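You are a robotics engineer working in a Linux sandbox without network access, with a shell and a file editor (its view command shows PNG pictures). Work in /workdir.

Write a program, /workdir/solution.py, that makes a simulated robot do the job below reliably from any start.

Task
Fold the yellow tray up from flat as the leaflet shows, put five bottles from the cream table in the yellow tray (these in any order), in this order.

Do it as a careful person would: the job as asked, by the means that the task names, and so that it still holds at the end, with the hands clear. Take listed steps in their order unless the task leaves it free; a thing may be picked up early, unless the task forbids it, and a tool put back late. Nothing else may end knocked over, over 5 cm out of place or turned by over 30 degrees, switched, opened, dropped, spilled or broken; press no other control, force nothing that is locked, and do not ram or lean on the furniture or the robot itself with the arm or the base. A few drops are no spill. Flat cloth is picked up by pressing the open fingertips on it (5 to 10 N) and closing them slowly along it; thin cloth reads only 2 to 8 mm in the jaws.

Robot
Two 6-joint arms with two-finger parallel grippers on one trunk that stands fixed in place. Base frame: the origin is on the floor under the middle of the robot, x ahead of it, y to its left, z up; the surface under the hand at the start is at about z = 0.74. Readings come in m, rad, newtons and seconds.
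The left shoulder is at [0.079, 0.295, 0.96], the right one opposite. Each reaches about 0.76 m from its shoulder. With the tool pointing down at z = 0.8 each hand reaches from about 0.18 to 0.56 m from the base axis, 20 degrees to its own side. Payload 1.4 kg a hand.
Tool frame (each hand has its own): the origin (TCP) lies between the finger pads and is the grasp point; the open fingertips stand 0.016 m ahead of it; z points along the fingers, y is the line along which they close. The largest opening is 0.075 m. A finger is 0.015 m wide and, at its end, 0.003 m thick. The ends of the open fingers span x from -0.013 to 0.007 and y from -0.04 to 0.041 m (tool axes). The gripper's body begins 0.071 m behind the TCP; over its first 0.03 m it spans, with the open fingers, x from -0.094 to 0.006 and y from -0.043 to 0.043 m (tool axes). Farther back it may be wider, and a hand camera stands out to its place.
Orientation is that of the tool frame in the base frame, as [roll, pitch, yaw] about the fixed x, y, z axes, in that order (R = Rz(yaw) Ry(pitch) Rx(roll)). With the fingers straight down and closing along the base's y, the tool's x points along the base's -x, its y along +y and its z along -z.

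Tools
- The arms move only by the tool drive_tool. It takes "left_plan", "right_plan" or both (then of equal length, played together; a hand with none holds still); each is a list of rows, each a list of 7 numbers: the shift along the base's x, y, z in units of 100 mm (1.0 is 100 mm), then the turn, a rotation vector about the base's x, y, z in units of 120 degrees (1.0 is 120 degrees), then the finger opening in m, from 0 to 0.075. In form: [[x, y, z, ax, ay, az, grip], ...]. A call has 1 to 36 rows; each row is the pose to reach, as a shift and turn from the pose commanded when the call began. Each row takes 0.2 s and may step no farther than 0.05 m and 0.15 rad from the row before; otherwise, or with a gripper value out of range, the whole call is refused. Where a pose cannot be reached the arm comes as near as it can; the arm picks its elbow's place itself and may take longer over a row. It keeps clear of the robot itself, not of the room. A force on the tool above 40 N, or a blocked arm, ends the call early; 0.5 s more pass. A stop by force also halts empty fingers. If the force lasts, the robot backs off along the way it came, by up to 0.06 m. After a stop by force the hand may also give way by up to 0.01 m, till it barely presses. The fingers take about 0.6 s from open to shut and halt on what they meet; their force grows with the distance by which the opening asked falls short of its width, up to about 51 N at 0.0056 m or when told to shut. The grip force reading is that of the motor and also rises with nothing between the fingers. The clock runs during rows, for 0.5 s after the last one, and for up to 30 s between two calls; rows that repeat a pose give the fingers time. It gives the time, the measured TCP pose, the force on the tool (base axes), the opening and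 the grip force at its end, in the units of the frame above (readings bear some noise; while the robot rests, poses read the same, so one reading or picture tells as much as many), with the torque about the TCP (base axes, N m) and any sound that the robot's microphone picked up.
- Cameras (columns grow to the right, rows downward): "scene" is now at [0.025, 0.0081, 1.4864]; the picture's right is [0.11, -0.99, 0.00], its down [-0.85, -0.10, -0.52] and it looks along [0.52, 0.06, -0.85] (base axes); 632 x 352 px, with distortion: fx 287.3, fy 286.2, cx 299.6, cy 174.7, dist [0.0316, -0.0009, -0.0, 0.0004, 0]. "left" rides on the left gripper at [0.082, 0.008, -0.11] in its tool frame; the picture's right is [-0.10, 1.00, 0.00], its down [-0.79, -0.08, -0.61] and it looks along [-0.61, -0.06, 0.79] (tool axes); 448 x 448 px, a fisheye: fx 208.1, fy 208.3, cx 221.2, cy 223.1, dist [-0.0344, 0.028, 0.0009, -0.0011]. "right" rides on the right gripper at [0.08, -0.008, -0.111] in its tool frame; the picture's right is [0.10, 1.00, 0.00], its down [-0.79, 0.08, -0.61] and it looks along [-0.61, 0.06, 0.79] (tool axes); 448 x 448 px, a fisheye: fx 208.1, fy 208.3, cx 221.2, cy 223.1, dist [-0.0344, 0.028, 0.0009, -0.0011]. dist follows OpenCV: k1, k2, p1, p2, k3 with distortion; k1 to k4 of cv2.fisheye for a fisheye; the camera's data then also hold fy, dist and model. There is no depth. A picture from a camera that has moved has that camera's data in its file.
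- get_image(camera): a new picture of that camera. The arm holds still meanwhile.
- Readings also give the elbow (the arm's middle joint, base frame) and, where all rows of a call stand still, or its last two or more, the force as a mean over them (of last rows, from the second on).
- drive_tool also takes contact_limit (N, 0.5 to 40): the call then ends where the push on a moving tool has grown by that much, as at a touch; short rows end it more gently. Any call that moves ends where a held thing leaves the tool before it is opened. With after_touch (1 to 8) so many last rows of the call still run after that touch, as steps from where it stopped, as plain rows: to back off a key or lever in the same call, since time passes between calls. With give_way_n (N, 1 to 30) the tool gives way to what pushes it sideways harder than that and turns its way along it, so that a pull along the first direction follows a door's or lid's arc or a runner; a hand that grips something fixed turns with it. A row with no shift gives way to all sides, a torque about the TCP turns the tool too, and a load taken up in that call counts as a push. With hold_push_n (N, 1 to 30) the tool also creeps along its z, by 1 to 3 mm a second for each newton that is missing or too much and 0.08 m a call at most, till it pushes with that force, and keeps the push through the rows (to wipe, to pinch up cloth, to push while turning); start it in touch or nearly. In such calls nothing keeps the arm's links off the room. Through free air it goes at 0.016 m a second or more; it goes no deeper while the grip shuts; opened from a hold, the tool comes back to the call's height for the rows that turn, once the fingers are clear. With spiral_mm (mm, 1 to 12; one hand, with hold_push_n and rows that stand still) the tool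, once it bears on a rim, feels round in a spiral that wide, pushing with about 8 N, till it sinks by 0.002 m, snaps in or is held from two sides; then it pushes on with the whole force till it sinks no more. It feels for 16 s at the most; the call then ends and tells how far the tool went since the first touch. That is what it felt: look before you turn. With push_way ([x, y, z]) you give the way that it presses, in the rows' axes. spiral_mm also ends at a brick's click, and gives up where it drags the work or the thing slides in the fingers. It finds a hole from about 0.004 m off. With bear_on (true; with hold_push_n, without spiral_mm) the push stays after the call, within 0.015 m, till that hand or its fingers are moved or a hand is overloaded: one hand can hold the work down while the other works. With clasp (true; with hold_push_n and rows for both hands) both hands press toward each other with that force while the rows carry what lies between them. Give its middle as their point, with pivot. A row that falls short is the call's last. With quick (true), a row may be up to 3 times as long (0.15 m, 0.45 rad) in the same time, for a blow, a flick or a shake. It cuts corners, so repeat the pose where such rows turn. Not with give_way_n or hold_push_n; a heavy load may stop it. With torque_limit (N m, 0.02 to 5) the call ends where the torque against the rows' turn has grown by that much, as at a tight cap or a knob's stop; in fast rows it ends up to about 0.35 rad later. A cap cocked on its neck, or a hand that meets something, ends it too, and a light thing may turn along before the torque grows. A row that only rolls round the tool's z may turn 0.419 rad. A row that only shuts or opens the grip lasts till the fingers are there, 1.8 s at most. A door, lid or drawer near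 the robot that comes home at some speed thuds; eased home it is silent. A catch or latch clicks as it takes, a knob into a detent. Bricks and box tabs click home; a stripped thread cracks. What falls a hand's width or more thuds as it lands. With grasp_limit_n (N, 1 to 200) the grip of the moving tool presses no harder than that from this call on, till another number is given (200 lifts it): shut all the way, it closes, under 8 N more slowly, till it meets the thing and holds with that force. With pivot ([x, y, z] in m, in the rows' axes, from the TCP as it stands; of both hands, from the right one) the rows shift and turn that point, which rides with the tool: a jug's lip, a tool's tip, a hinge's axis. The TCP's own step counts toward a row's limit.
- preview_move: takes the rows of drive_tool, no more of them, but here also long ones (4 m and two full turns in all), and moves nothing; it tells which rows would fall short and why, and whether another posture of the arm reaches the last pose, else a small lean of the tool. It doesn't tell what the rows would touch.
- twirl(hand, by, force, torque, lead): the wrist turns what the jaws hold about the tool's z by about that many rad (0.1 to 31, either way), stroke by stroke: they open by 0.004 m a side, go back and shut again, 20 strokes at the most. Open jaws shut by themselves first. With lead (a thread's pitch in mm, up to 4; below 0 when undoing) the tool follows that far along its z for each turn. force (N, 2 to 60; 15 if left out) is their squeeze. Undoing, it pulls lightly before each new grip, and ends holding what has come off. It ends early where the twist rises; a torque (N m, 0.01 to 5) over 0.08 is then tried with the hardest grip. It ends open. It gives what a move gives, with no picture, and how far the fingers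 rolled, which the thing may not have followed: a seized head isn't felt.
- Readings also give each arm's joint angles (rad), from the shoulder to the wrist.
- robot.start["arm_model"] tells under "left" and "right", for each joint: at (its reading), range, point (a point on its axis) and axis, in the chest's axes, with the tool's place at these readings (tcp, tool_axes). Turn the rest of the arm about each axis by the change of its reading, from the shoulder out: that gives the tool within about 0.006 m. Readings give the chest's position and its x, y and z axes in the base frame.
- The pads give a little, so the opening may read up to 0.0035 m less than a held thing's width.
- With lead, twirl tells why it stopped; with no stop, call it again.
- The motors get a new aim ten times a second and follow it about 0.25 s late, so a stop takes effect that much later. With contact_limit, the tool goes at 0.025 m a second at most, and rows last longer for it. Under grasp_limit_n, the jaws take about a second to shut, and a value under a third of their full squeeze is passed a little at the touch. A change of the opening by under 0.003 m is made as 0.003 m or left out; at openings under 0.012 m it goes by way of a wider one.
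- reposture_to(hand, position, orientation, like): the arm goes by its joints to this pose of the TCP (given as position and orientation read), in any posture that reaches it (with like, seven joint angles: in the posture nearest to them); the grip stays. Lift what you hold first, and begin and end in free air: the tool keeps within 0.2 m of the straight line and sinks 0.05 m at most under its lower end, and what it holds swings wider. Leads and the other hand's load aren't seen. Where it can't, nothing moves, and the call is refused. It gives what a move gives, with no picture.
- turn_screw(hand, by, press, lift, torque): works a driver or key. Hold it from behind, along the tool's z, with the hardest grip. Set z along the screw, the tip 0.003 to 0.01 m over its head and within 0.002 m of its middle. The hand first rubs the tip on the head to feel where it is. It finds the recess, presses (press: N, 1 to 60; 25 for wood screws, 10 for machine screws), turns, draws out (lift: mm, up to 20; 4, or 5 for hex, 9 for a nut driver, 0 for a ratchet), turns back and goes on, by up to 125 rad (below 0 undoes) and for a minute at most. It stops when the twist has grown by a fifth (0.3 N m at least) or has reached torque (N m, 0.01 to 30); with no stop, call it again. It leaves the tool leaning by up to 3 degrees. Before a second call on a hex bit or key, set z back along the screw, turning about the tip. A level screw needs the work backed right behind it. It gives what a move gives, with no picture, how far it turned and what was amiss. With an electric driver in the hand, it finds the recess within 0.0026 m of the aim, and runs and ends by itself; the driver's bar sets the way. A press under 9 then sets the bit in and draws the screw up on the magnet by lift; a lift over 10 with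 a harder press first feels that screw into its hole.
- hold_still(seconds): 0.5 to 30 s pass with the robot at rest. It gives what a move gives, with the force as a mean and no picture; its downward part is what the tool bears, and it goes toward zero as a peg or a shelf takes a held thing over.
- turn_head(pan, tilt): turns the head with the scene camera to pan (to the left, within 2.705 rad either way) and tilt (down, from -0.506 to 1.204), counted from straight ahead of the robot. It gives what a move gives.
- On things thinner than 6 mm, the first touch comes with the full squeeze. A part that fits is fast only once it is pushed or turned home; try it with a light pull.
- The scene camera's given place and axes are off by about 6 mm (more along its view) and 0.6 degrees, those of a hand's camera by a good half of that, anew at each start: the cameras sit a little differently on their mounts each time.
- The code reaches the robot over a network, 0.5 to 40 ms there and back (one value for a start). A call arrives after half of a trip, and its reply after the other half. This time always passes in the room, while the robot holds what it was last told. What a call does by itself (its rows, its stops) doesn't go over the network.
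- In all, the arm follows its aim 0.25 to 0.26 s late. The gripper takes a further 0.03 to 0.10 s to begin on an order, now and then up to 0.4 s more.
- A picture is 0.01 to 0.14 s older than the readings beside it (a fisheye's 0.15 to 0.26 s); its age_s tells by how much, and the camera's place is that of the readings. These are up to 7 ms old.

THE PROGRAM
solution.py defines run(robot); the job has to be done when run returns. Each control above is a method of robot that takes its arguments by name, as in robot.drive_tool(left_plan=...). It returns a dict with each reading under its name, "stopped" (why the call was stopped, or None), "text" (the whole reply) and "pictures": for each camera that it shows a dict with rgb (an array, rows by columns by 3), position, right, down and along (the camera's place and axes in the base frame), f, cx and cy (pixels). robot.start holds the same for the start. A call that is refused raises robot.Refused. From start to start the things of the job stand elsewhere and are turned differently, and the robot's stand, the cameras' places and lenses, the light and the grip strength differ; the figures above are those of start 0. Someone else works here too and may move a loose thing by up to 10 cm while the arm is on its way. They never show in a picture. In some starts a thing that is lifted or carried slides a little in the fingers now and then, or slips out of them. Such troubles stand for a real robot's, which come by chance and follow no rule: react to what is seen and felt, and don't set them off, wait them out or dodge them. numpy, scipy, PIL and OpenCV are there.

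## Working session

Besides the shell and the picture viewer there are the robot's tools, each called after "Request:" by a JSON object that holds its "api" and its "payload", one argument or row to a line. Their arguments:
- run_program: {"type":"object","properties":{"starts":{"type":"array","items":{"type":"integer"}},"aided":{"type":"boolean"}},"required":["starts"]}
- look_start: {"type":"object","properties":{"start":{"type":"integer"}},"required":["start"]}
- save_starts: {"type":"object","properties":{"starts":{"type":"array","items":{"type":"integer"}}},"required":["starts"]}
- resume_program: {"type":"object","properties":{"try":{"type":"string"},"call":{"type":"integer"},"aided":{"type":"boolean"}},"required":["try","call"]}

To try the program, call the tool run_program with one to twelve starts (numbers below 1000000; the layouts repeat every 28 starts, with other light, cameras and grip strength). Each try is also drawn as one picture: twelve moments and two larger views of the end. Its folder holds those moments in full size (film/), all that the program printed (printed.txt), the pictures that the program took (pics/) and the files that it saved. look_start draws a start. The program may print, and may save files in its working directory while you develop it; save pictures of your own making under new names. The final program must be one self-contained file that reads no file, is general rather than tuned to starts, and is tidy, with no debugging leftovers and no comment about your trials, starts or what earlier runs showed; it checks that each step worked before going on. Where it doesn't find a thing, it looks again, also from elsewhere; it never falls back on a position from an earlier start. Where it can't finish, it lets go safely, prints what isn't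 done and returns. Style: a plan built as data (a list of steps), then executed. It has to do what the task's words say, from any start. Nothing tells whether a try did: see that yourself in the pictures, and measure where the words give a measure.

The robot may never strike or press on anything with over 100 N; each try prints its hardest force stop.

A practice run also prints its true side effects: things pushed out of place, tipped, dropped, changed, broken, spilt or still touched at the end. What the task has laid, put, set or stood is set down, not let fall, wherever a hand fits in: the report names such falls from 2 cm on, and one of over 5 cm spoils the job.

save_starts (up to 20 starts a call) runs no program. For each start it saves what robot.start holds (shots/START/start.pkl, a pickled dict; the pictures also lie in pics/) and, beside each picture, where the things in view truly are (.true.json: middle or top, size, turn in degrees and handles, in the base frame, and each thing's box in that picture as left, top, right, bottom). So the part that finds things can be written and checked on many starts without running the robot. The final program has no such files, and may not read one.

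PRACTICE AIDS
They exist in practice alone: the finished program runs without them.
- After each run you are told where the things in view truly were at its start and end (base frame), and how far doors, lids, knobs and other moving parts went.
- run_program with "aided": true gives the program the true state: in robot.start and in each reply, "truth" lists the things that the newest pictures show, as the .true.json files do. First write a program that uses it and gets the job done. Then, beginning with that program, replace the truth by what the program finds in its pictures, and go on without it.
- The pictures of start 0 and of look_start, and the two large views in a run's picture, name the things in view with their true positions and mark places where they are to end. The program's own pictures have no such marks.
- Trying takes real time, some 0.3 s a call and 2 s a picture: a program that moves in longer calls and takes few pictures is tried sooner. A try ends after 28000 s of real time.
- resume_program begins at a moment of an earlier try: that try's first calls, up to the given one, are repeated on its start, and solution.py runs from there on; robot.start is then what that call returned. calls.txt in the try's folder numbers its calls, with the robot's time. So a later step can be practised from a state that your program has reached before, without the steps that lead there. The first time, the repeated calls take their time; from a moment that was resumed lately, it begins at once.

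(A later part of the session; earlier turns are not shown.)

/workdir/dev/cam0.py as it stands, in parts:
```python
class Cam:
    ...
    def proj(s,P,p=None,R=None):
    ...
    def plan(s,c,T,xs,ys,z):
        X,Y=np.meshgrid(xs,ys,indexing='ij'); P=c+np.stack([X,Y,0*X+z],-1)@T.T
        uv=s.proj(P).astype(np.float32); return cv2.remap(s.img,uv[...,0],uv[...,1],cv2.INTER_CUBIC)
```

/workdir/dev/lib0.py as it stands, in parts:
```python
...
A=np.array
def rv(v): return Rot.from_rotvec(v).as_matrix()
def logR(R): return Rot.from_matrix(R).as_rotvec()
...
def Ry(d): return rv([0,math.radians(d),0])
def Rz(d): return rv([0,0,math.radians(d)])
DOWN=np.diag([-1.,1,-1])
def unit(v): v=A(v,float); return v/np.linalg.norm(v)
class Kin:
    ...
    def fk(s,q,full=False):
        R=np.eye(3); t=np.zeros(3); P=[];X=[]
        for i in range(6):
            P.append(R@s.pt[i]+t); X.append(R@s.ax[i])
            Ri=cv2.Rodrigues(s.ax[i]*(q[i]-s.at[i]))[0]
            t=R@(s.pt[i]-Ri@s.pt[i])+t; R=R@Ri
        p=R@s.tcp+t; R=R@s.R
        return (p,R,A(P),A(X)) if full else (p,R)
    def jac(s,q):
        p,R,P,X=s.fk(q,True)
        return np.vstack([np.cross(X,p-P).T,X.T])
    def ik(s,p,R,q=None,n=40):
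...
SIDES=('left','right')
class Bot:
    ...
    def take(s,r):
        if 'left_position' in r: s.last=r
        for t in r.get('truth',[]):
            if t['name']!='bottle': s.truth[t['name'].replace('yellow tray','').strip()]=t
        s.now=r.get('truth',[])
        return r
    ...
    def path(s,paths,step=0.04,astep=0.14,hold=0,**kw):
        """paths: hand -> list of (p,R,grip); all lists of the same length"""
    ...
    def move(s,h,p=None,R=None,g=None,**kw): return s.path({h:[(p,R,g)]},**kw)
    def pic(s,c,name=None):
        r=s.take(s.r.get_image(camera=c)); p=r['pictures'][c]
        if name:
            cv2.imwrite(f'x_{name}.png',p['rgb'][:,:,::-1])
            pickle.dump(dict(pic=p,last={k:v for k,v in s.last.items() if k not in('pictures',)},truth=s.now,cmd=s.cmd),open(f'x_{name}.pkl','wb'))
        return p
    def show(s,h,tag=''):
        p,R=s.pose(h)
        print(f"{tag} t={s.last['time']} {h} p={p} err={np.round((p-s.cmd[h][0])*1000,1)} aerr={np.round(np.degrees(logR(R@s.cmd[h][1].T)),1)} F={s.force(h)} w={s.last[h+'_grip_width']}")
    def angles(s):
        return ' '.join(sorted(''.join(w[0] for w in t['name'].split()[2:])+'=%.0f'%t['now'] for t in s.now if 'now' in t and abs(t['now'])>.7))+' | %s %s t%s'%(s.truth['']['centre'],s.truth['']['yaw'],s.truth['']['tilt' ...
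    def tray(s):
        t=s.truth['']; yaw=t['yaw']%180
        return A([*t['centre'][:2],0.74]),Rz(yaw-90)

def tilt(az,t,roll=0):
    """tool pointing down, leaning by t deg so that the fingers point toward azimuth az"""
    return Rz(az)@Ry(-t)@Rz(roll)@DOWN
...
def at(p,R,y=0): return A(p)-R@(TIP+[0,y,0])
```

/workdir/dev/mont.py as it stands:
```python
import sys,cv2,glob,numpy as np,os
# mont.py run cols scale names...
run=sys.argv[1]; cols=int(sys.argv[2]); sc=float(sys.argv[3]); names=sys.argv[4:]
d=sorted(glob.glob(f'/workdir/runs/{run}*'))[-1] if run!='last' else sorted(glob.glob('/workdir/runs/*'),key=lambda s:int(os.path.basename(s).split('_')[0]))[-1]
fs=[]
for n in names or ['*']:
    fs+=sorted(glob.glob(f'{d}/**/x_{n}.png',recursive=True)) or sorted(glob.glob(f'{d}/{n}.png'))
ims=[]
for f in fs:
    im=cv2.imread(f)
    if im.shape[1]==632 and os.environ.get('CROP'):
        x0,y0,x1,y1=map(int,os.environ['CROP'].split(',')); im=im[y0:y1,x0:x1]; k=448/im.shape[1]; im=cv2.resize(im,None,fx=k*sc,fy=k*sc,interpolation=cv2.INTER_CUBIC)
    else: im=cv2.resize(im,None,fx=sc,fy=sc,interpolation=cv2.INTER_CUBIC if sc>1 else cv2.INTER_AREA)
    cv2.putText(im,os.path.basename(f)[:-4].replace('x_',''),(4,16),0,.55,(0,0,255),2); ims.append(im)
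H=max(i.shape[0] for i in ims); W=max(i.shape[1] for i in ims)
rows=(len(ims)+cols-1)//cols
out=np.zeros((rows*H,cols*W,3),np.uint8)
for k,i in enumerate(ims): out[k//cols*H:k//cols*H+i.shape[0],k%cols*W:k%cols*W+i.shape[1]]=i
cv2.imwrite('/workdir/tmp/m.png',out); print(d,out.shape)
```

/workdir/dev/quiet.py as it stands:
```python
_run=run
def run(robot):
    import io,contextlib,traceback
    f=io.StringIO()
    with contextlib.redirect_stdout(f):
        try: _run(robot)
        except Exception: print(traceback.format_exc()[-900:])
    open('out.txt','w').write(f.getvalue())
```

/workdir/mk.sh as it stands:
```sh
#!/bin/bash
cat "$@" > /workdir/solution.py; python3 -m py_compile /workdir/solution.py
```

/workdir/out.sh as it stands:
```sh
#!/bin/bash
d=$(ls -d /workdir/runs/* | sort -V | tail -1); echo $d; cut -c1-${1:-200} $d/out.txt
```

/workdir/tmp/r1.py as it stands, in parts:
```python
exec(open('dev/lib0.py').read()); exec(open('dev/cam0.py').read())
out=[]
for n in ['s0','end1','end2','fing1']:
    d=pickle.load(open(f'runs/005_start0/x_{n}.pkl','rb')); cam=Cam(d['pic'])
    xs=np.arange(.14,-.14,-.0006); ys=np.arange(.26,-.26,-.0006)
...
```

View /workdir/tmp/m.png

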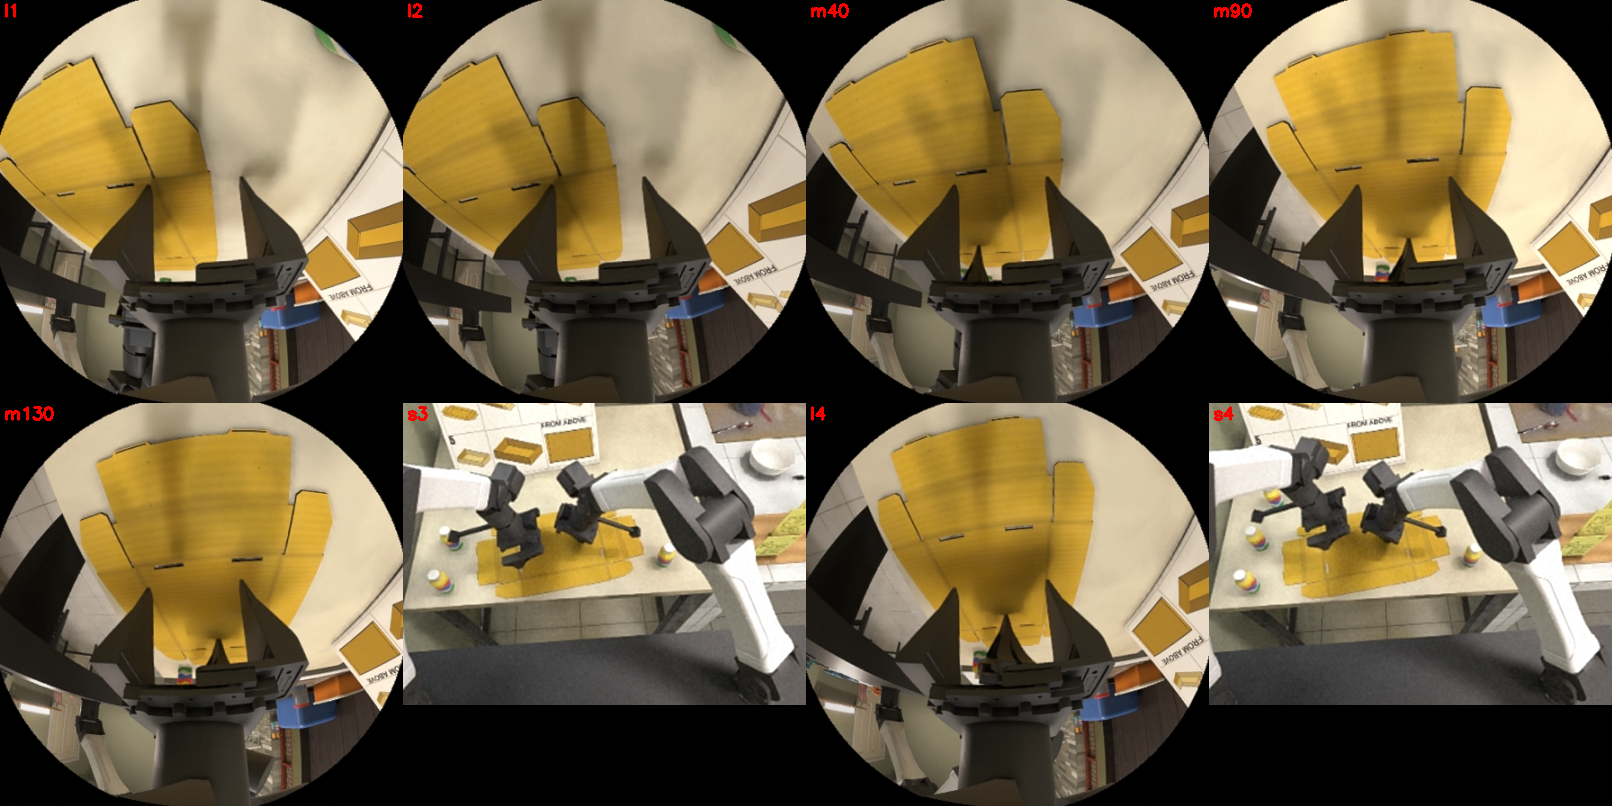

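```bash
cd /workdir; cat > tmp/kq.py <<'E'
exec(open('dev/lib0.py').read())
d=pickle.load(open('shots/19/start.pkl','rb'))
import matplotlib
E
python3 -c "import matplotlib" 2>&1; cat > tmp/kq.py <<'E'
exec(open('dev/lib0.py').read())
d=pickle.load(open('shots/19/start.pkl','rb'))
log=pickle.load(open('runs/008_start19/log.pkl','rb'))
for h in SIDES:
    K=Kin(d['arm_model'][h],A(d['chest position'])); D=[];TT=[]
    prev=None
    for L in log:
        r=L['r']; q=A(r[h+'_joint angles'])[[0,1,3,4,5,6]]
        if prev is not None and np.allclose(prev,L['cmd'][h][0]): continue
        prev=L['cmd'][h][0]
        qc,e=K.ik(*L['cmd'][h],q); p,R=K.fk(q)
        tau=K.jac(q).T@np.r_[r.get(h+'_mean force',r[h+'_contact_force']),r[h+'_wrist_torque']]
        D.append(q-qc);TT.append(tau)
        print(h,np.round((q-qc)*1000).astype(int),np.round(tau,2),np.round((p-r[h+'_position'])*1000,1))
    D=A(D);TT=A(TT)
    print([np.round(np.polyfit(D[:,j],TT[:,j],1),2) for j in range(6)])
E
python3 tmp/kq.py
```

```text
Traceback (most recent call last):
  File "<string>", line 1, in <module>
    import matplotlib
ModuleNotFoundError: No module named 'matplotlib'
left [ 22  -9  13   3 -19  20] [ 2.02 -0.67 -0.08  0.38 -0.61  0.3 ] [0.2 0.  0.3]
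left [ -2 -11 -14  14  10   7] [ 0.01 -1.25 -0.9  -0.21 -0.01  0.03] [ 0.1  0.1 -0.1]
left [  0 -23  -6  14  10  10] [-0.1  -1.3  -0.34  0.38  0.01  0.1 ] [ 0.4 -0.4  0.5]
left [ -7 -15 -25   8   9   2] [-0.39 -2.47 -2.61 -1.13  0.02 -0.15] [0.8 0.2 0.2]
left [-12 -12 -30 -10   8  -3] [-0.45 -2.93 -2.88 -1.18 -0.02 -0.18] [-0.1 -0.4 -0.3]
left [-19 -15 -27 -34  10 -11] [-1.08 -2.45 -2.92 -1.45  0.27 -0.26] [-0.3  0.6 -0.8]
left [-17 -16 -28 -46  15 -18] [-0.75 -2.22 -2.78 -1.43  0.24 -0.28] [-0.2  0.  -0.2]
left [-11  -2 -18 -36  15 -14] [-0.97 -1.17 -2.17 -1.44  0.38 -0.29] [0.6 0.1 0.4]
left [ -6  14 -11 -20  14 -10] [-0.91 -0.85 -2.79 -2.08  0.44 -0.43] [-0.2 -0.2 -0.1]
left [ -5  19  -6 -12  14  -6] [-0.28  0.57 -0.42 -0.69  0.24 -0.21] [-0.1  0.5 -0.2]
left [ -4  19 -10 -13  13  -6] [-0.19 -0.16 -0.78 -0.66  0.15 -0.13] [ 0.3 -0.1 -0.4]
left [ -5  16  -7 -12  12  -5] [-0.41 -0.34 -2.35 -1.93  0.26 -0.43] [-0.2 -0.2  0.2]
left [-4 16 -7 -2 11 -6] [-0.37 -0.29 -2.22 -1.85  0.24 -0.37] [-0.1  0.1 -0.1]
left [-5 14 -4 11 10 -5] [-0.55 -0.48 -1.73 -1.2   0.32 -0.27] [ 0.1  0.6 -0.1]
left [-7 16 -4  9  9 -7] [-0.97 -0.69 -2.33 -1.59  0.45 -0.35] [-0.1  0.6 -0.3]
left [-6 16 -8 12  7 -8] [-0.28 -0.69 -2.22 -1.51  0.14 -0.3 ] [ 0.4 -0.1 -0.1]
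left [-6 14 -5 11  5 -7] [-0.15 -0.55 -2.   -1.39  0.09 -0.29] [ 0.1  0.4 -0. ]
left [-5 15 -7 12  3 -8] [-0.25 -0.59 -1.96 -1.3   0.13 -0.25] [ 0.1 -0.2  0.5]
left [-6 15 -6 13  2 -7] [-0.21 -0.04 -1.19 -0.91  0.12 -0.16] [-0.3  0.5 -0.4]
left [-5 11 -4 12  0 -6] [-0.53 -0.15 -1.28 -0.92  0.24 -0.2 ] [0.4 0.1 0.4]
left [  5  -1  22 -23   5   9] [ 0.48  0.52  1.09  0.62 -0.17  0.1 ] [ 0.   0.  -0.2]
[array([72.61,  0.07]), array([48.41, -1.05]), array([67.61, -1.03]), array([ 7.52, -0.99]), array([23.61, -0.05]), array([18.2 , -0.12])]
right [ 2 10  3  1  9  3] [ 0.15  0.22  0.41  0.16 -0.16  0.08] [ 0.   0.1 -0.2]
right [ -3 -15  -4   7  13  11] [-0.24 -1.38 -1.15 -0.35  0.08  0.02] [ 0.3 -0.2 -0.1]
right [ -1 -15  -6   9  13  10] [-0.24 -1.33 -1.13 -0.41  0.07 -0.02] [-0.2  0.2  0. ]
right [ -1 -25  -7  20  13  10] [-0.26 -1.79 -0.69  0.17  0.07  0.08] [-0.1  0.  -0.3]
right [ -1 -36  -9  33  13  10] [-0.15 -2.6  -0.92  0.29 -0.01  0.11] [ 0.  -0.2  0.2]
right [ -1 -47 -11  46  13  10] [-0.2  -3.38 -1.03  0.47 -0.    0.08] [ 0.2 -0.2  0.2]
right [ -1 -58 -12  58  13  10] [-0.29 -4.09 -0.87  0.85 -0.    0.2 ] [0.1 0.1 0.6]
[array([90.65, -0.12]), array([62.86, -0.38]), array([78.1 , -0.24]), array([17.58, -0.27]), array([55.41, -0.66]), array([-0.66,  0.08])]
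```

```bash
cd /workdir; cat > dev/e4.py <<'E'
def run(robot):
    b=Bot(robot)
    b.path({'left':[([.3,.4,.95],DOWN,.075)],'right':[([.3,-.3,.95],DOWN,.075)]})
    b.pic('scene'); print(b.angles())
    c,T=b.tray()
    RR=T@tilt(70,25)
    RL=T@Ry(-30)@tilt(-90,10)
    sy=-np.sign((T.T@RL)[0,1])*.0375
    b.path({'right':[(at(c+T@[0.0,-.05,.1],RR),RR,0),(at(c+T@[0.0,-.05,.03],RR),RR,0)],'left':[(at(c+T@[-.13,.07,.1],RL,sy),RL,.075),(at(c+T@[-.13,.07,.05],RL,sy),RL,.075)]})
    b.move('right',at(c+T@[0.0,-.05,-.02],RR),step=.015); b.show('right',b.angles())
    b.move('left',at(c+T@[-.13,.07,-.002],RL,sy),step=.015); b.show('left')
    b.pic('left','l1');b.pic('scene','s1')
    p0=b.cmd['left'][0]
    for i in range(1,5):
        b.move('left',p0+T@[.009*i,0,0.0]); b.show('left',b.angles())
    b.pic('left','l2')
    p0=b.cmd['left'][0]
    for dx,dz in [(0,8),(2,16),(5,24),(10,32),(20,34),(30,34),(40,34),(50,34)]:
        b.move('left',p0+T@[dx*.001,0,dz*.001]); b.show('left',b.angles())
        if dx in(5,30,50): b.pic('left',f'm{dx}')
    b.pic('scene','s3')
    b.move('left',b.cmd['left'][0]+[-0.05,0,.03]); b.show('left',b.angles())
    b.take(robot.hold_still(seconds=5)); print(b.angles())
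    b.pic('left','l4'); b.pic('scene','s4')
E
./mk.sh dev/lib0.py dev/e4.py dev/quiet.py
```

```text
(no output)
```

Request:
{"api": "run_program", "payload": {
  "starts": [19],
  "aided": true
}}

```text
start 19: the program ran to its end; ended at 23 s after 28 calls; force stops 0; side effects: stall tray is still touched; picture: runs/009_start19/film.png
truly, at the start (base frame, m): yellow tray middle [0.431, 0.049, 0.741], turned 98.0 degrees; bottle middle [0.46, 0.326, 0.778], turned -20.0 degrees; yellow tray inside top [0.427, 0.049, 0.743], turned 98.0 degrees; bottle middle [0.596, 0.3, 0.778], turned 58.0 degrees; bottle middle [0.374, -0.218, 0.778], turned 150.0 degrees; bottle middle [0.341, 0.332, 0.778], turned -94.0 degrees; bottle middle [0.428, -0.296, 0.778], turned -58.0 degrees; yellow tray left back ear middle [0.359, -0.103, 0.741], turned to 0.0 degrees (shut 90.0, open 0.0); yellow tray right back ear middle [0.321, 0.176, 0.741], turned to 0.0 degrees (shut 90.0, open 0.0); yellow tray right wall top middle [0.408, 0.212, 0.741], turned to 0.0 degrees (shut 90.0, open 0.0); yellow tray right inner wall middle [0.405, 0.239, 0.741], turned to 0.0 degrees (shut 90.0, open 0.0); yellow tray right outer wall middle [0.412, 0.185, 0.741], turned to 0.0 degrees (shut 90.0, open 0.0); yellow tray back wall middle [0.338, 0.036, 0.741], turned to 0.0 degrees (shut 90.0, open 0.0); yellow tray left outer wall middle [0.449, -0.087, 0.741], turned to 0.0 degrees (shut 90.0, open 0.0); yellow tray left wall top middle [0.453, -0.114, 0.741], turned to 0.0 degrees (shut 90.0, open 0.0); yellow tray left inner wall middle [0.457, -0.141, 0.741], turned to 0.0 degrees (shut 90.0, open 0.0)
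truly, at the end (base frame, m): yellow tray middle [0.436, 0.051, 0.741], turned 96.0 degrees; bottle middle [0.46, 0.326, 0.778], turned -20.0 degrees; yellow tray inside top [0.432, 0.051, 0.743], turned 96.0 degrees; bottle middle [0.596, 0.3, 0.778], turned 58.0 degrees; bottle middle [0.374, -0.218, 0.778], turned 150.0 degrees; bottle middle [0.341, 0.332, 0.778], turned -94.0 degrees; yellow tray left outer wall middle [0.45, -0.085, 0.742], turned to 0.1 degrees (shut 90.0, open 0.0); yellow tray right back ear middle [0.33, 0.182, 0.742], turned to 0.1 degrees (shut 90.0, open 0.0); yellow tray left wall top middle [0.453, -0.113, 0.742], turned to 0.0 degrees (shut 90.0, open 0.0); yellow tray front wall middle [0.528, 0.061, 0.742], turned to 0.0 degrees (shut 90.0, open 0.0); yellow tray back wall middle [0.343, 0.042, 0.741], turned to 0.0 degrees (shut 90.0, open 0.0); yellow tray left front ear middle [0.542, -0.079, 0.742], turned to 0.0 degrees (shut 90.0, open 0.0); yellow tray right outer wall middle [0.421, 0.188, 0.742], turned to 0.0 degrees (shut 90.0, open 0.0); yellow tray left back ear middle [0.359, -0.098, 0.742], turned to 0.1 degrees (shut 90.0, open 0.0); yellow tray left inner wall middle [0.456, -0.139, 0.742], turned to -0.0 degrees (shut 90.0, open 0.0); yellow tray right wall top middle [0.419, 0.215, 0.742], turned to -0.0 degrees (shut 90.0, open 0.0)
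truly, parts that move: yellow tray left back ear turns from 90 (shut) to 0 (open) degrees: 0 at the start, 0 to 0.1 on the way, 0.1 at the end; yellow tray right back ear turns from 90 (shut) to 0 (open) degrees: 0 at the start, 0 to 0.1 on the way, 0.1 at the end; yellow tray right wall top turns from 90 (shut) to 0 (open) degrees: 0 at the start, 0 to 0 on the way, -0 at the end; yellow tray right inner wall turns from 90 (shut) to 0 (open) degrees: 0 at the start, 0 to 0 on the way, 0 at the end; yellow tray right outer wall turns from 90 (shut) to 0 (open) degrees: 0 at the start, 0 to 0 on the way, 0 at the end; yellow tray back wall turns from 90 (shut) to 0 (open) degrees: 0 at the start, 0 to 0 on the way, 0 at the end; yellow tray left outer wall turns from 90 (shut) to 0 (open) degrees: 0 at the start, 0 to 0.1 on the way, 0.1 at the end; yellow tray left wall top turns from 90 (shut) to 0 (open) degrees: 0 at the start, 0 to 0 on the way, 0 at the end
```

```bash
cd /workdir; ./out.sh; CROP=150,60,470,300 python3 dev/mont.py last 4 0.9 l1 l2 m5 m30 m50 s3 l4 s4
```

```text
/workdir/runs/009_start19
 | [0.431, 0.049, 0.741] 98.0 t0
 | [0.431, 0.049, 0.741] 98.0 t0 t=6.5 right p=[ 0.4404 -0.0084  0.7595] err=[ 4.4  1.4 26.3] aerr=[ 0.1 -0.6 -0.7] F=[-2.5 -2.6 10. ] w=0.0
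 t=7.8 left p=[0.3163 0.1079 0.7771] err=[-0.  -1.5  7.2] aerr=[-0.6  0.2  0.2] F=[-3.7 -0.4 12. ] w=0.0748
 | [0.431, 0.049, 0.741] 98.0 t0 t=8.6 left p=[0.3171 0.1079 0.777 ] err=[-8.2 -2.7  7.1] aerr=[-0.1  0.4 -0.6] F=[-9.9  1.5  9.4] w=0.075
 | [0.431, 0.049, 0.741] 98.0 t0 t=9.4 left p=[0.319  0.1083 0.7758] err=[-15.2  -3.6   5.9] aerr=[ 0.1  2.  -1.3] F=[-13.6   2.1  15.4] w=0.075
 | [0.431, 0.049, 0.741] 98.0 t0 t=10.1 left p=[0.3205 0.1091 0.7749] err=[-22.6  -4.    5. ] aerr=[-0.3  3.8 -1.6] F=[-14.7   0.2  18.9] w=0.075
 | [0.431, 0.049, 0.741] 98.0 t0 t=10.8 left p=[0.3225 0.1095 0.7734] err=[-29.5  -4.9   3.5] aerr=[-0.5  5.8 -2. ] F=[-16.    0.2  20.9] w=0.075
 | [0.431, 0.049, 0.741] 98.0 t0 t=11.6 left p=[0.3227 0.1095 0.7739] err=[-29.3  -4.9  -4. ] aerr=[-0.7  6.2 -1.9] F=[-12.5  -2.8  12.7] w=0.075
 | [0.436, 0.051, 0.741] 96.0 t0 t=12.3 left p=[0.3422 0.1184 0.7814] err=[-11.8   3.7  -4.5] aerr=[ 0.1  2.9 -0.4] F=[-2.9  1.8  1.5] w=0.075
 | [0.436, 0.051, 0.741] 96.0 t0 t=13.1 left p=[0.3501 0.1157 0.7864] err=[-6.8  0.6 -7.5] aerr=[-0.2  1.7 -0.5] F=[-3.3  0.7 -1.5] w=0.075
 | [0.436, 0.051, 0.741] 96.0 t0 t=13.8 left p=[0.3569 0.1141 0.7962] err=[-5.  -1.7 -5.7] aerr=[-0.5  1.1 -0.4] F=[-1.2 -0.4 -3. ] w=0.075
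 | [0.436, 0.051, 0.741] 96.0 t0 t=14.5 left p=[0.3696 0.1163 0.8022] err=[-2.2 -0.9 -1.7] aerr=[-0.5  0.2 -0.2] F=[-2.4  0.  -0.3] w=0.075
 | [0.436, 0.051, 0.741] 96.0 t0 t=15.3 left p=[0.3832 0.1174 0.8076] err=[ 1.5 -1.1  3.7] aerr=[-0.6 -0.8  0.2] F=[-3.   2.1  1. ] w=0.075
 | [0.436, 0.051, 0.741] 96.0 t0 t=16.0 left p=[0.3916 0.1206 0.807 ] err=[-0.   0.7  3.1] aerr=[-0.3 -0.7  0.3] F=[-4.2  0.6  2.7] w=0.075
 | [0.436, 0.051, 0.741] 96.0 t0 t=16.7 left p=[0.4013 0.1211 0.8076] err=[-0.2 -0.2  3.7] aerr=[-0.3 -0.8  0.3] F=[-4.1  1.2  0.5] w=0.075
 | [0.436, 0.051, 0.741] 96.0 t0 t=17.7 left p=[0.3529 0.1192 0.832 ] err=[ 1.4 -2.1 -1.9] aerr=[-0.5  0.2 -0.6] F=[ 5.5 -3.1 -2.1] w=0.075
 | [0.436, 0.051, 0.741] 96.0 t0
/workdir/runs/009_start19 (806, 1612, 3)
```

View /workdir/tmp/m.png

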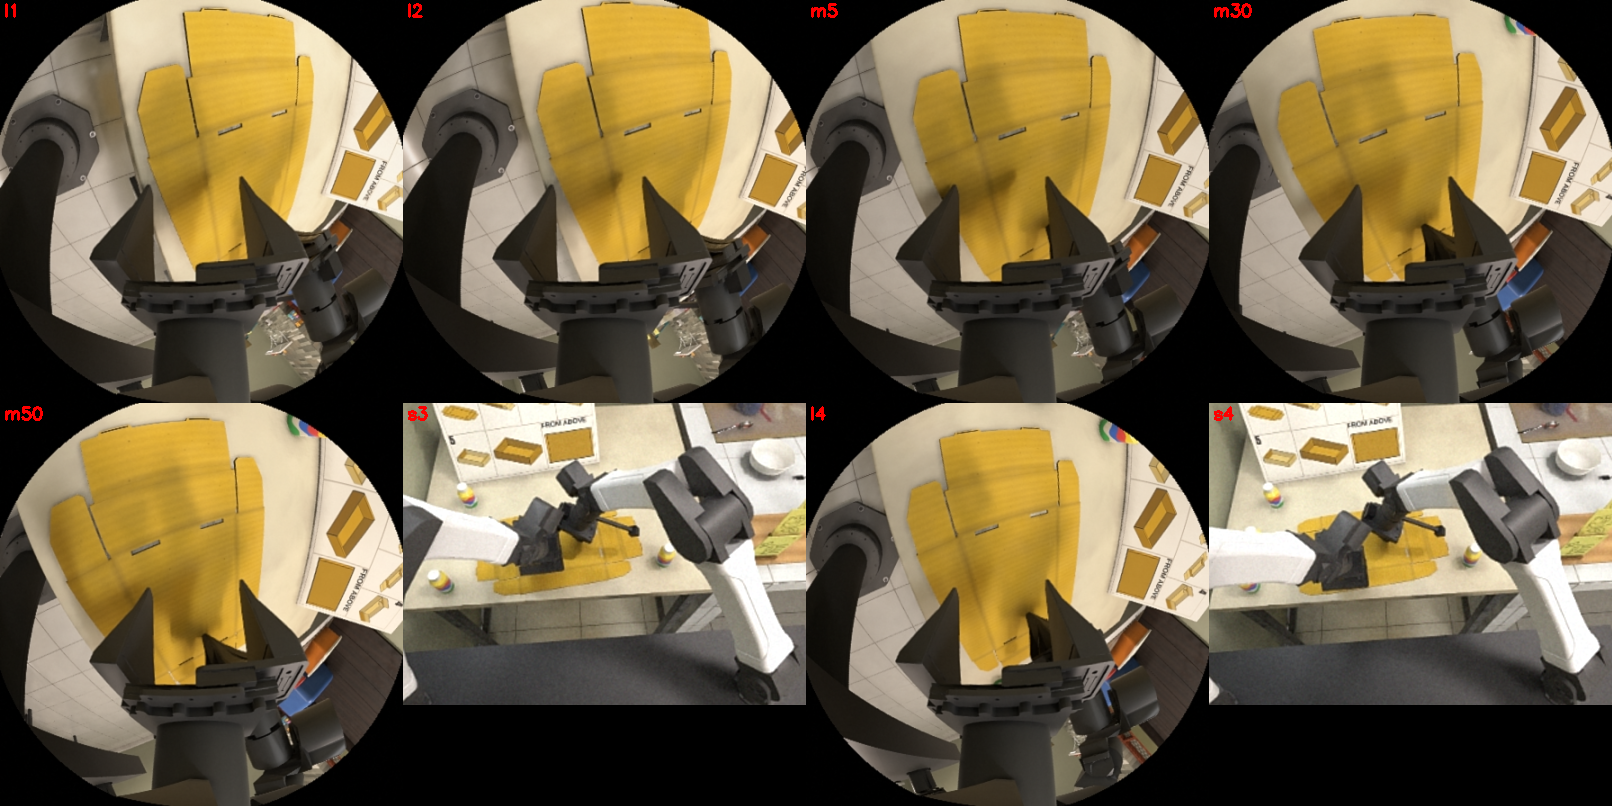

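```bash
cd /workdir; cat > dev/fit0.py <<'E'
from scipy.ndimage import map_coordinates
from scipy.optimize import least_squares
SH=dict(wall=.1172,earv0=.0722,earv1=.116,earu=.177,chu=.152,chv=.102,outv=.0705,inv=.065,inu=.215,su0=.104,su1=.109,sv0=.023,sv1=.052)
def segs(S):
    """edges of one quarter, (x=v,y=u), card on the left of travel"""
    q=[((S['wall'],0),(S['wall'],.108)),((S['earv1'],.115),(S['earv1'],S['chu'])),((S['earv1'],S['chu']),(S['chv'],S['earu'])),
       ((S['chv'],S['earu']),(S['earv0']+.004,S['earu'])),((S['inv'],.18),(S['inv'],S['inu'])),((S['inv'],S['inu']),(.054,S['inu'])),((.02,S['inu']),(0,S['inu'])),
       ((S['sv0'],S['su0']),(S['sv0'],S['su1'])),((S['sv1'],S['su1']),(S['sv1'],S['su0']))]
    return q
def samples(S,ns=None):
    P=[];N=[]
    for (a,b),n in zip(segs(S),[14,5,5,4,6,2,3,0,0]):
        a=A(a);b=A(b);t=unit(b-a)
        for f in (np.arange(n)+.5)/max(n,1):
            for sx in(1,-1):
                for sy in(1,-1):
                    p=a+(b-a)*(.08+.84*f); P.append([sx*p[0],sy*p[1],.003]); N.append([sx*t[1],-sy*t[0],0])
    return A(P),A(N)
def chroma(img):
    f=img.astype(np.float32); return cv2.GaussianBlur((f[...,0]+f[...,1])/2-f[...,2],(0,0),.6)
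def edges(cam,C,dark,P,N,p,R,rad):
    uv=cam.proj(P,p,R); t=cam.proj(P+np.cross([0,0,1],N)*.001,p,R)-uv; o=cam.proj(P+N*.001,p,R)-uv
    n=np.stack([t[:,1],-t[:,0]],1); n/=np.linalg.norm(n,axis=1,keepdims=True)+1e-9; n*=np.sign((n*o).sum(1))[:,None]
    s=np.arange(-rad-3,rad+3.01,.5); X=uv[:,None]+n[:,None]*s[None,:,None]
    v=map_coordinates(C,[X[...,1],X[...,0]],order=1); dk=map_coordinates(dark,[X[...,1],X[...,0]],order=0,cval=1)
    g=v[:,:-4]-v[:,4:]; sg=s[2:-2]
    k=np.argmax((g*(1-.4*np.abs(sg)/rad))[:,4:-4],1)+4; i=np.arange(len(P))
    w=np.maximum(g[i[:,None],k[:,None]+np.arange(-3,4)]-.4*g[i,k][:,None],0); d=(w*sg[k[:,None]+np.arange(-3,4)]).sum(1)/(w.sum(1)+1e-6)
    ok=(g[i,k]>15)&(dk[i,k+2]==0)&(v[i,np.minimum(k+8,len(s)-1)]<.6*v[i,k-4])
    return uv+n*d[:,None],n,ok
def darkmask(cam):
    g=cam.img.max(2); m=(cv2.GaussianBlur(g,(0,0),1)<70).astype(np.uint8)
    m=cv2.morphologyEx(m,cv2.MORPH_OPEN,np.ones((5,5),np.uint8)); return cv2.dilate(m,np.ones((9,9),np.uint8))
def fitcam(cam,c,T,S=SH,rads=(24,16,10,6,4,3)):
    """camera pose in the tray frame"""
    P,N=samples(S); C=chroma(cam.img); dark=darkmask(cam)
    p0=T.T@(cam.p-c); R0=T.T@cam.R; x=np.zeros(6)
    for rad in rads:
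        e,n,ok=edges(cam,C,dark,P,N,p0+x[:3],rv(x[3:])@R0,rad)
        f=lambda x:np.r_[((cam.proj(P[ok],p0+x[:3],rv(x[3:])@R0)-e[ok])*n[ok]).sum(1),x[:3]/.02*rad/6,x[3:]/.07*rad/6]
        r=least_squares(f,x,loss='cauchy',f_scale=max(.5,rad/5),x_scale=[.01]*3+[.05]*3); x=r.x
    return p0+x[:3],rv(x[3:])@R0,e,n,ok,r.fun[:-6]
E
cat > tmp/shape.py <<'E'
exec(open('dev/lib0.py').read()); exec(open('dev/cam0.py').read()); exec(open('dev/fit0.py').read())
fs=[f'runs/005_start0/x_{n}.pkl' for n in 's0 end1 end2 end3 fing1'.split()]+[f'runs/008_start19/x_{n}.pkl' for n in 'l1 m40 m130 l4'.split()]+[f'runs/009_start19/x_{n}.pkl' for n in 'l1 l2 l4'.split()]
V=[];ims=[]
for f in fs:
    d=pickle.load(open(f,'rb')); cam=Cam(d['pic']); t=[t for t in d['truth'] if t['name']=='yellow tray'][0]
    c=A([*t['centre'][:2],.74]); T=Rz(t['yaw']%180-90)
    p,R,e,n,ok,res=fitcam(cam,c,T); V.append((cam,p,R,e,n,ok))
    print(f,ok.sum(),np.round(np.median(np.abs(res)),2),np.round((c+T@p-cam.p)*1000,1),np.round(np.degrees(logR(T@R@cam.R.T)),1))
keys=['wall','earv1','earu','chu','chv','inv']
def f(x):
    S=dict(SH); S.update(zip(keys,x)); P,N=samples(S); out=[]
    for i,(cam,p,R,e,n,ok) in enumerate(V):
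        y=x[len(keys)+6*i:][:6]; out.append(((cam.proj(P[ok],p+y[:3],rv(y[3:])@R)-e[ok])*n[ok]).sum(1))
    return np.concatenate(out)
r=least_squares(f,np.r_[[SH[k] for k in keys],np.zeros(6*len(V))],loss='cauchy',f_scale=.5,x_scale=.01)
print(dict(zip(keys,np.round(r.x,4))),np.median(np.abs(r.fun)))
acc=[]
xs=np.arange(.125,-.125,-.00025); ys=np.arange(.225,.08,-.00025)
for i in (2,3,6,8):
    cam,p,R,*_=V[i]; y=r.x[len(keys)+6*i:][:6]; cam.p=p+y[:3]; cam.R=rv(y[3:])@R
    im=cam.plan(np.zeros(3),np.eye(3),xs,ys,.003)[:,:,::-1].copy()
    for u in np.arange(.09,.225,.01): cv2.line(im,(int(round((.225-u)/.00025)),490),(int(round((.225-u)/.00025)),510),(255,0,0)); cv2.putText(im,'%d'%round(u*100),(int((.225-u)/.00025)-8,525),0,.4,(255,0,0))
    for v in np.arange(-.12,.121,.01): cv2.line(im,(200,int(round((.125-v)/.00025))),(215,int(round((.125-v)/.00025))),(255,0,0)); cv2.putText(im,'%d'%round(v*100),(180,int((.125-v)/.00025)+4),0,.4,(255,0,0))
    acc.append(im)
cv2.imwrite('tmp/m.png',np.hstack(acc[:3]))
E
python3 tmp/shape.py
```

```text
runs/005_start0/x_s0.pkl 154 0.19 [-9.4 -5.1  1.6] [ 0.   0.5 -0.2]
runs/005_start0/x_end1.pkl 107 0.24 [-0.9  2.9 -0. ] [ 1.5 -0.7  0.4]
runs/005_start0/x_end2.pkl 52 0.5 [ 4.6 -3.6  7.1] [1.  0.5 1.9]
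runs/005_start0/x_end3.pkl 97 0.16 [ 0.9  5.5 -0.5] [ 0.8 -0.8 -0.3]
runs/005_start0/x_fing1.pkl 139 0.18 [ -5.8 -13.8   3.7] [ 0.8  2.4 -2. ]
runs/008_start19/x_l1.pkl 81 0.07 [11.2 10.8  2.5] [ 1.   1.7 -1.9]
runs/008_start19/x_m40.pkl 77 0.3 [13.1 11.3  1.2] [ 1.4  1.8 -1.9]
runs/008_start19/x_m130.pkl 97 0.28 [13.7 11.1  4.4] [ 1.6  1.5 -2.2]
runs/008_start19/x_l4.pkl 100 0.19 [12.2  8.9  4.2] [ 1.4  1.5 -2.4]
runs/009_start19/x_l1.pkl 108 0.2 [ 9.  10.3  4.6] [ 4.3 -0.7 -2.1]
runs/009_start19/x_l2.pkl 103 0.22 [7.  7.9 5.7] [ 3.7 -0.6 -2.6]
runs/009_start19/x_l4.pkl 111 0.35 [10.9 11.2  9.8] [ 3.5  1.  -2.3]
{'wall': np.float64(0.1173), 'earv1': np.float64(0.1143), 'earu': np.float64(0.1758), 'chu': np.float64(0.1486), 'chv': np.float64(0.0997), 'inv': np.float64(0.0648)} 0.07946748835107613
```

View /workdir/tmp/m.png

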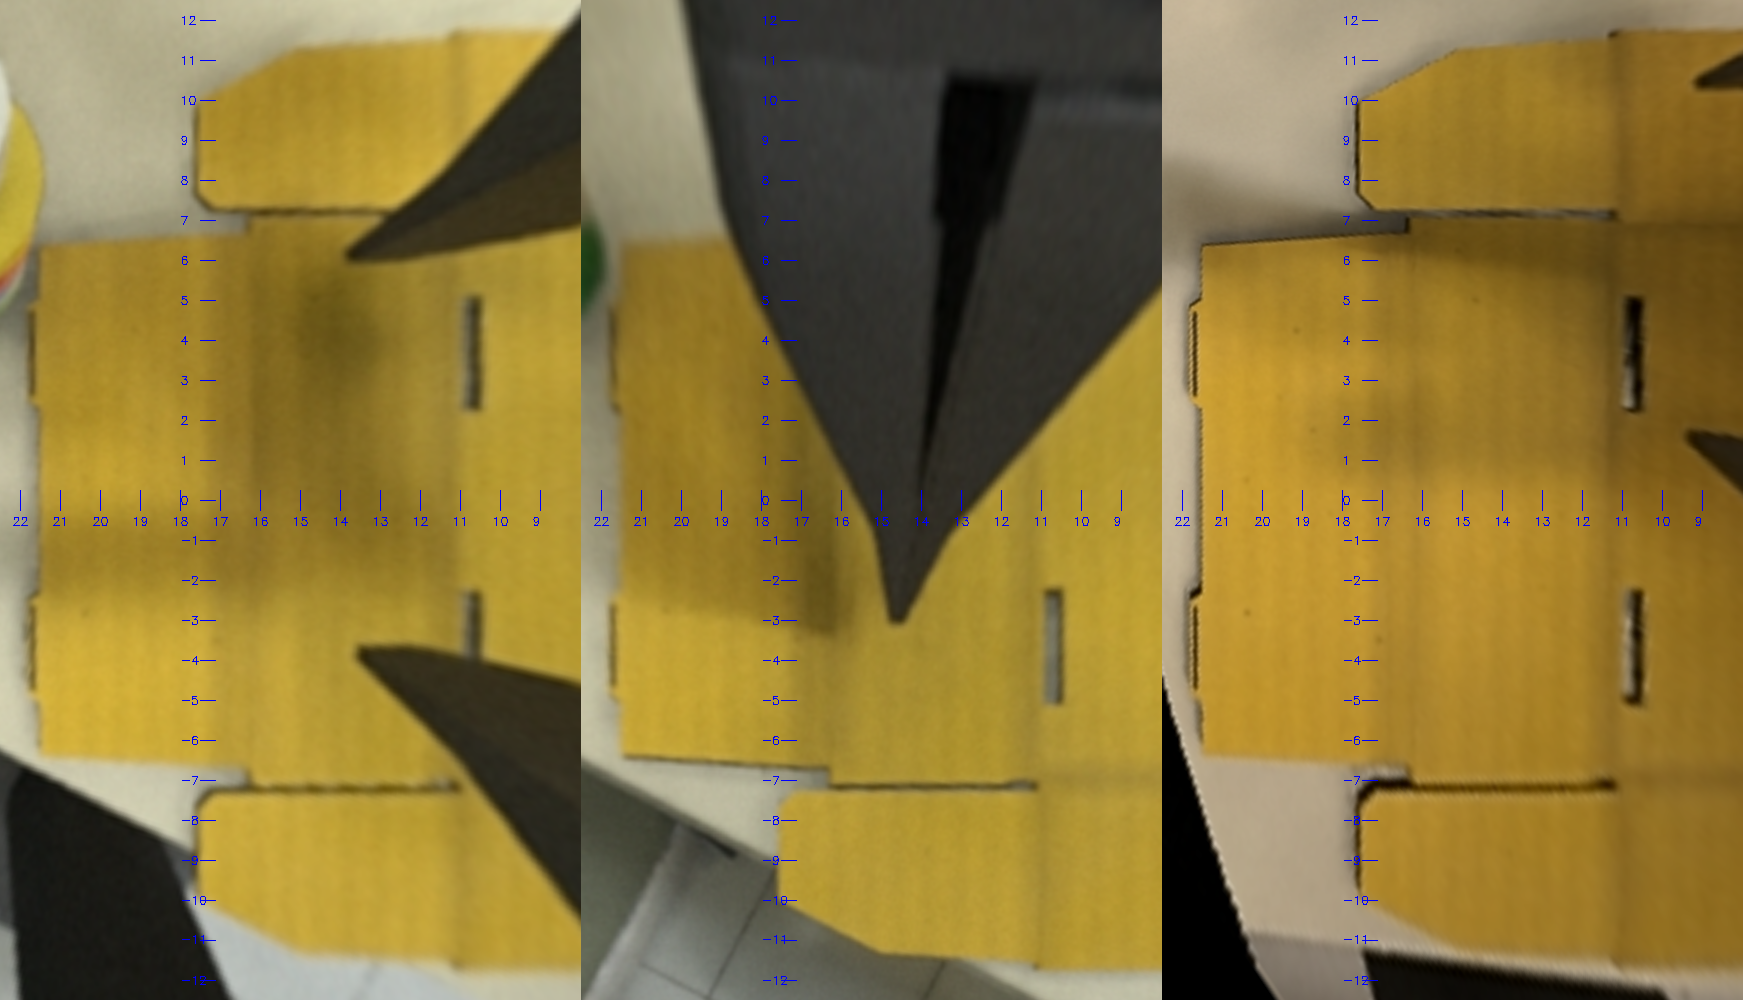

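```bash
cd /workdir; python3 - <<'E'
s=open('dev/fit0.py').read()
a=s.index('SH=dict'); b=s.index('def chroma')
s=s[:a]+'''SH=None
OUT=[((.1173,0),(.1173,.108),14),((.1153,.115),(.113,.150),5),((.113,.150),(.0997,.176),5),((.0997,.176),(.0765,.176),4),((.066,.178),(.0638,.215),6),((.0638,.215),(.053,.215),2),((.02,.215),(0,.215),3)]
def samples(S=None):
    P=[];N=[]
    for a,b,n in OUT:
        a=A(a);b=A(b);t=unit(b-a)
        for f in (np.arange(n)+.5)/max(n,1):
            for sx in(1,-1):
                for sy in(1,-1):
                    p=a+(b-a)*(.08+.84*f); P.append([sx*p[0],sy*p[1],.003]); N.append([sx*t[1],-sy*t[0],0])
    return A(P),A(N)
'''+s[b:]
open('dev/fit0.py','w').write(s)
E
cat > dev/e5.py <<'E'
def run(robot):
    b=Bot(robot)
    home={'left':[.3,.4,.95],'right':[.3,-.3,.95]}
    b.path({h:[(home[h],DOWN,.075)] for h in SIDES})
    b.pic('scene','s'); c,T=b.tray()
    rng=np.random.default_rng(1)
    for h,sg in (('left',1),('right',-1)):
        n=0
        while n<14:
            p=c+T@[rng.uniform(-.1,.1),sg*rng.uniform(-.05,.12),rng.uniform(.09,.14)]
            R=rv([rng.uniform(-.5,.5),rng.uniform(-.5,.2),0])@Rz(sg*rng.uniform(-110,30))@DOWN
            if (p+R@[.09,0,-.11])[2]<.85: continue
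            try: b.move(h,p,R,[.075,.04,0][n%3])
            except RuntimeError as e:
                if 'unreachable' in str(e): continue
                raise
            b.pic(h,f'{h}{n:02d}'); n+=1
        R=T@tilt(-70*sg,20); p=c+T@[0,sg*.05,.07]
        b.move(h,p+[0,0,.03],R,.075)
        for k,d in enumerate([(.03,0,0),(-.03,0,0),(0,.03,0),(0,-.03,0),(0,0,.03),(0,0,-.03)]):
            b.path({h:[(p+d,R,None),(p,R,None)]},step=.015); b.pic(h,f'{h}b{k}')
        for j in range(6):
            q,_=b.kin[h].ik(p,R,b.q(h))
            for d in (.06,.03,0,-.005,-.01,-.02,-.03,-.06,-.03,0,.005,.01,.02,.03,0):
                qq=q.copy(); qq[j]+=d; b.move(h,*b.kin[h].fk(qq)); print(int((b.q(h)-q)[j]*1000),end=' ')
            print(h,j)
        b.path({h:[(p+[0,0,.08],R,None),(home[h],DOWN,.075)]})
E
./mk.sh dev/lib0.py dev/e5.py dev/quiet.py
```

```text
(no output)
```

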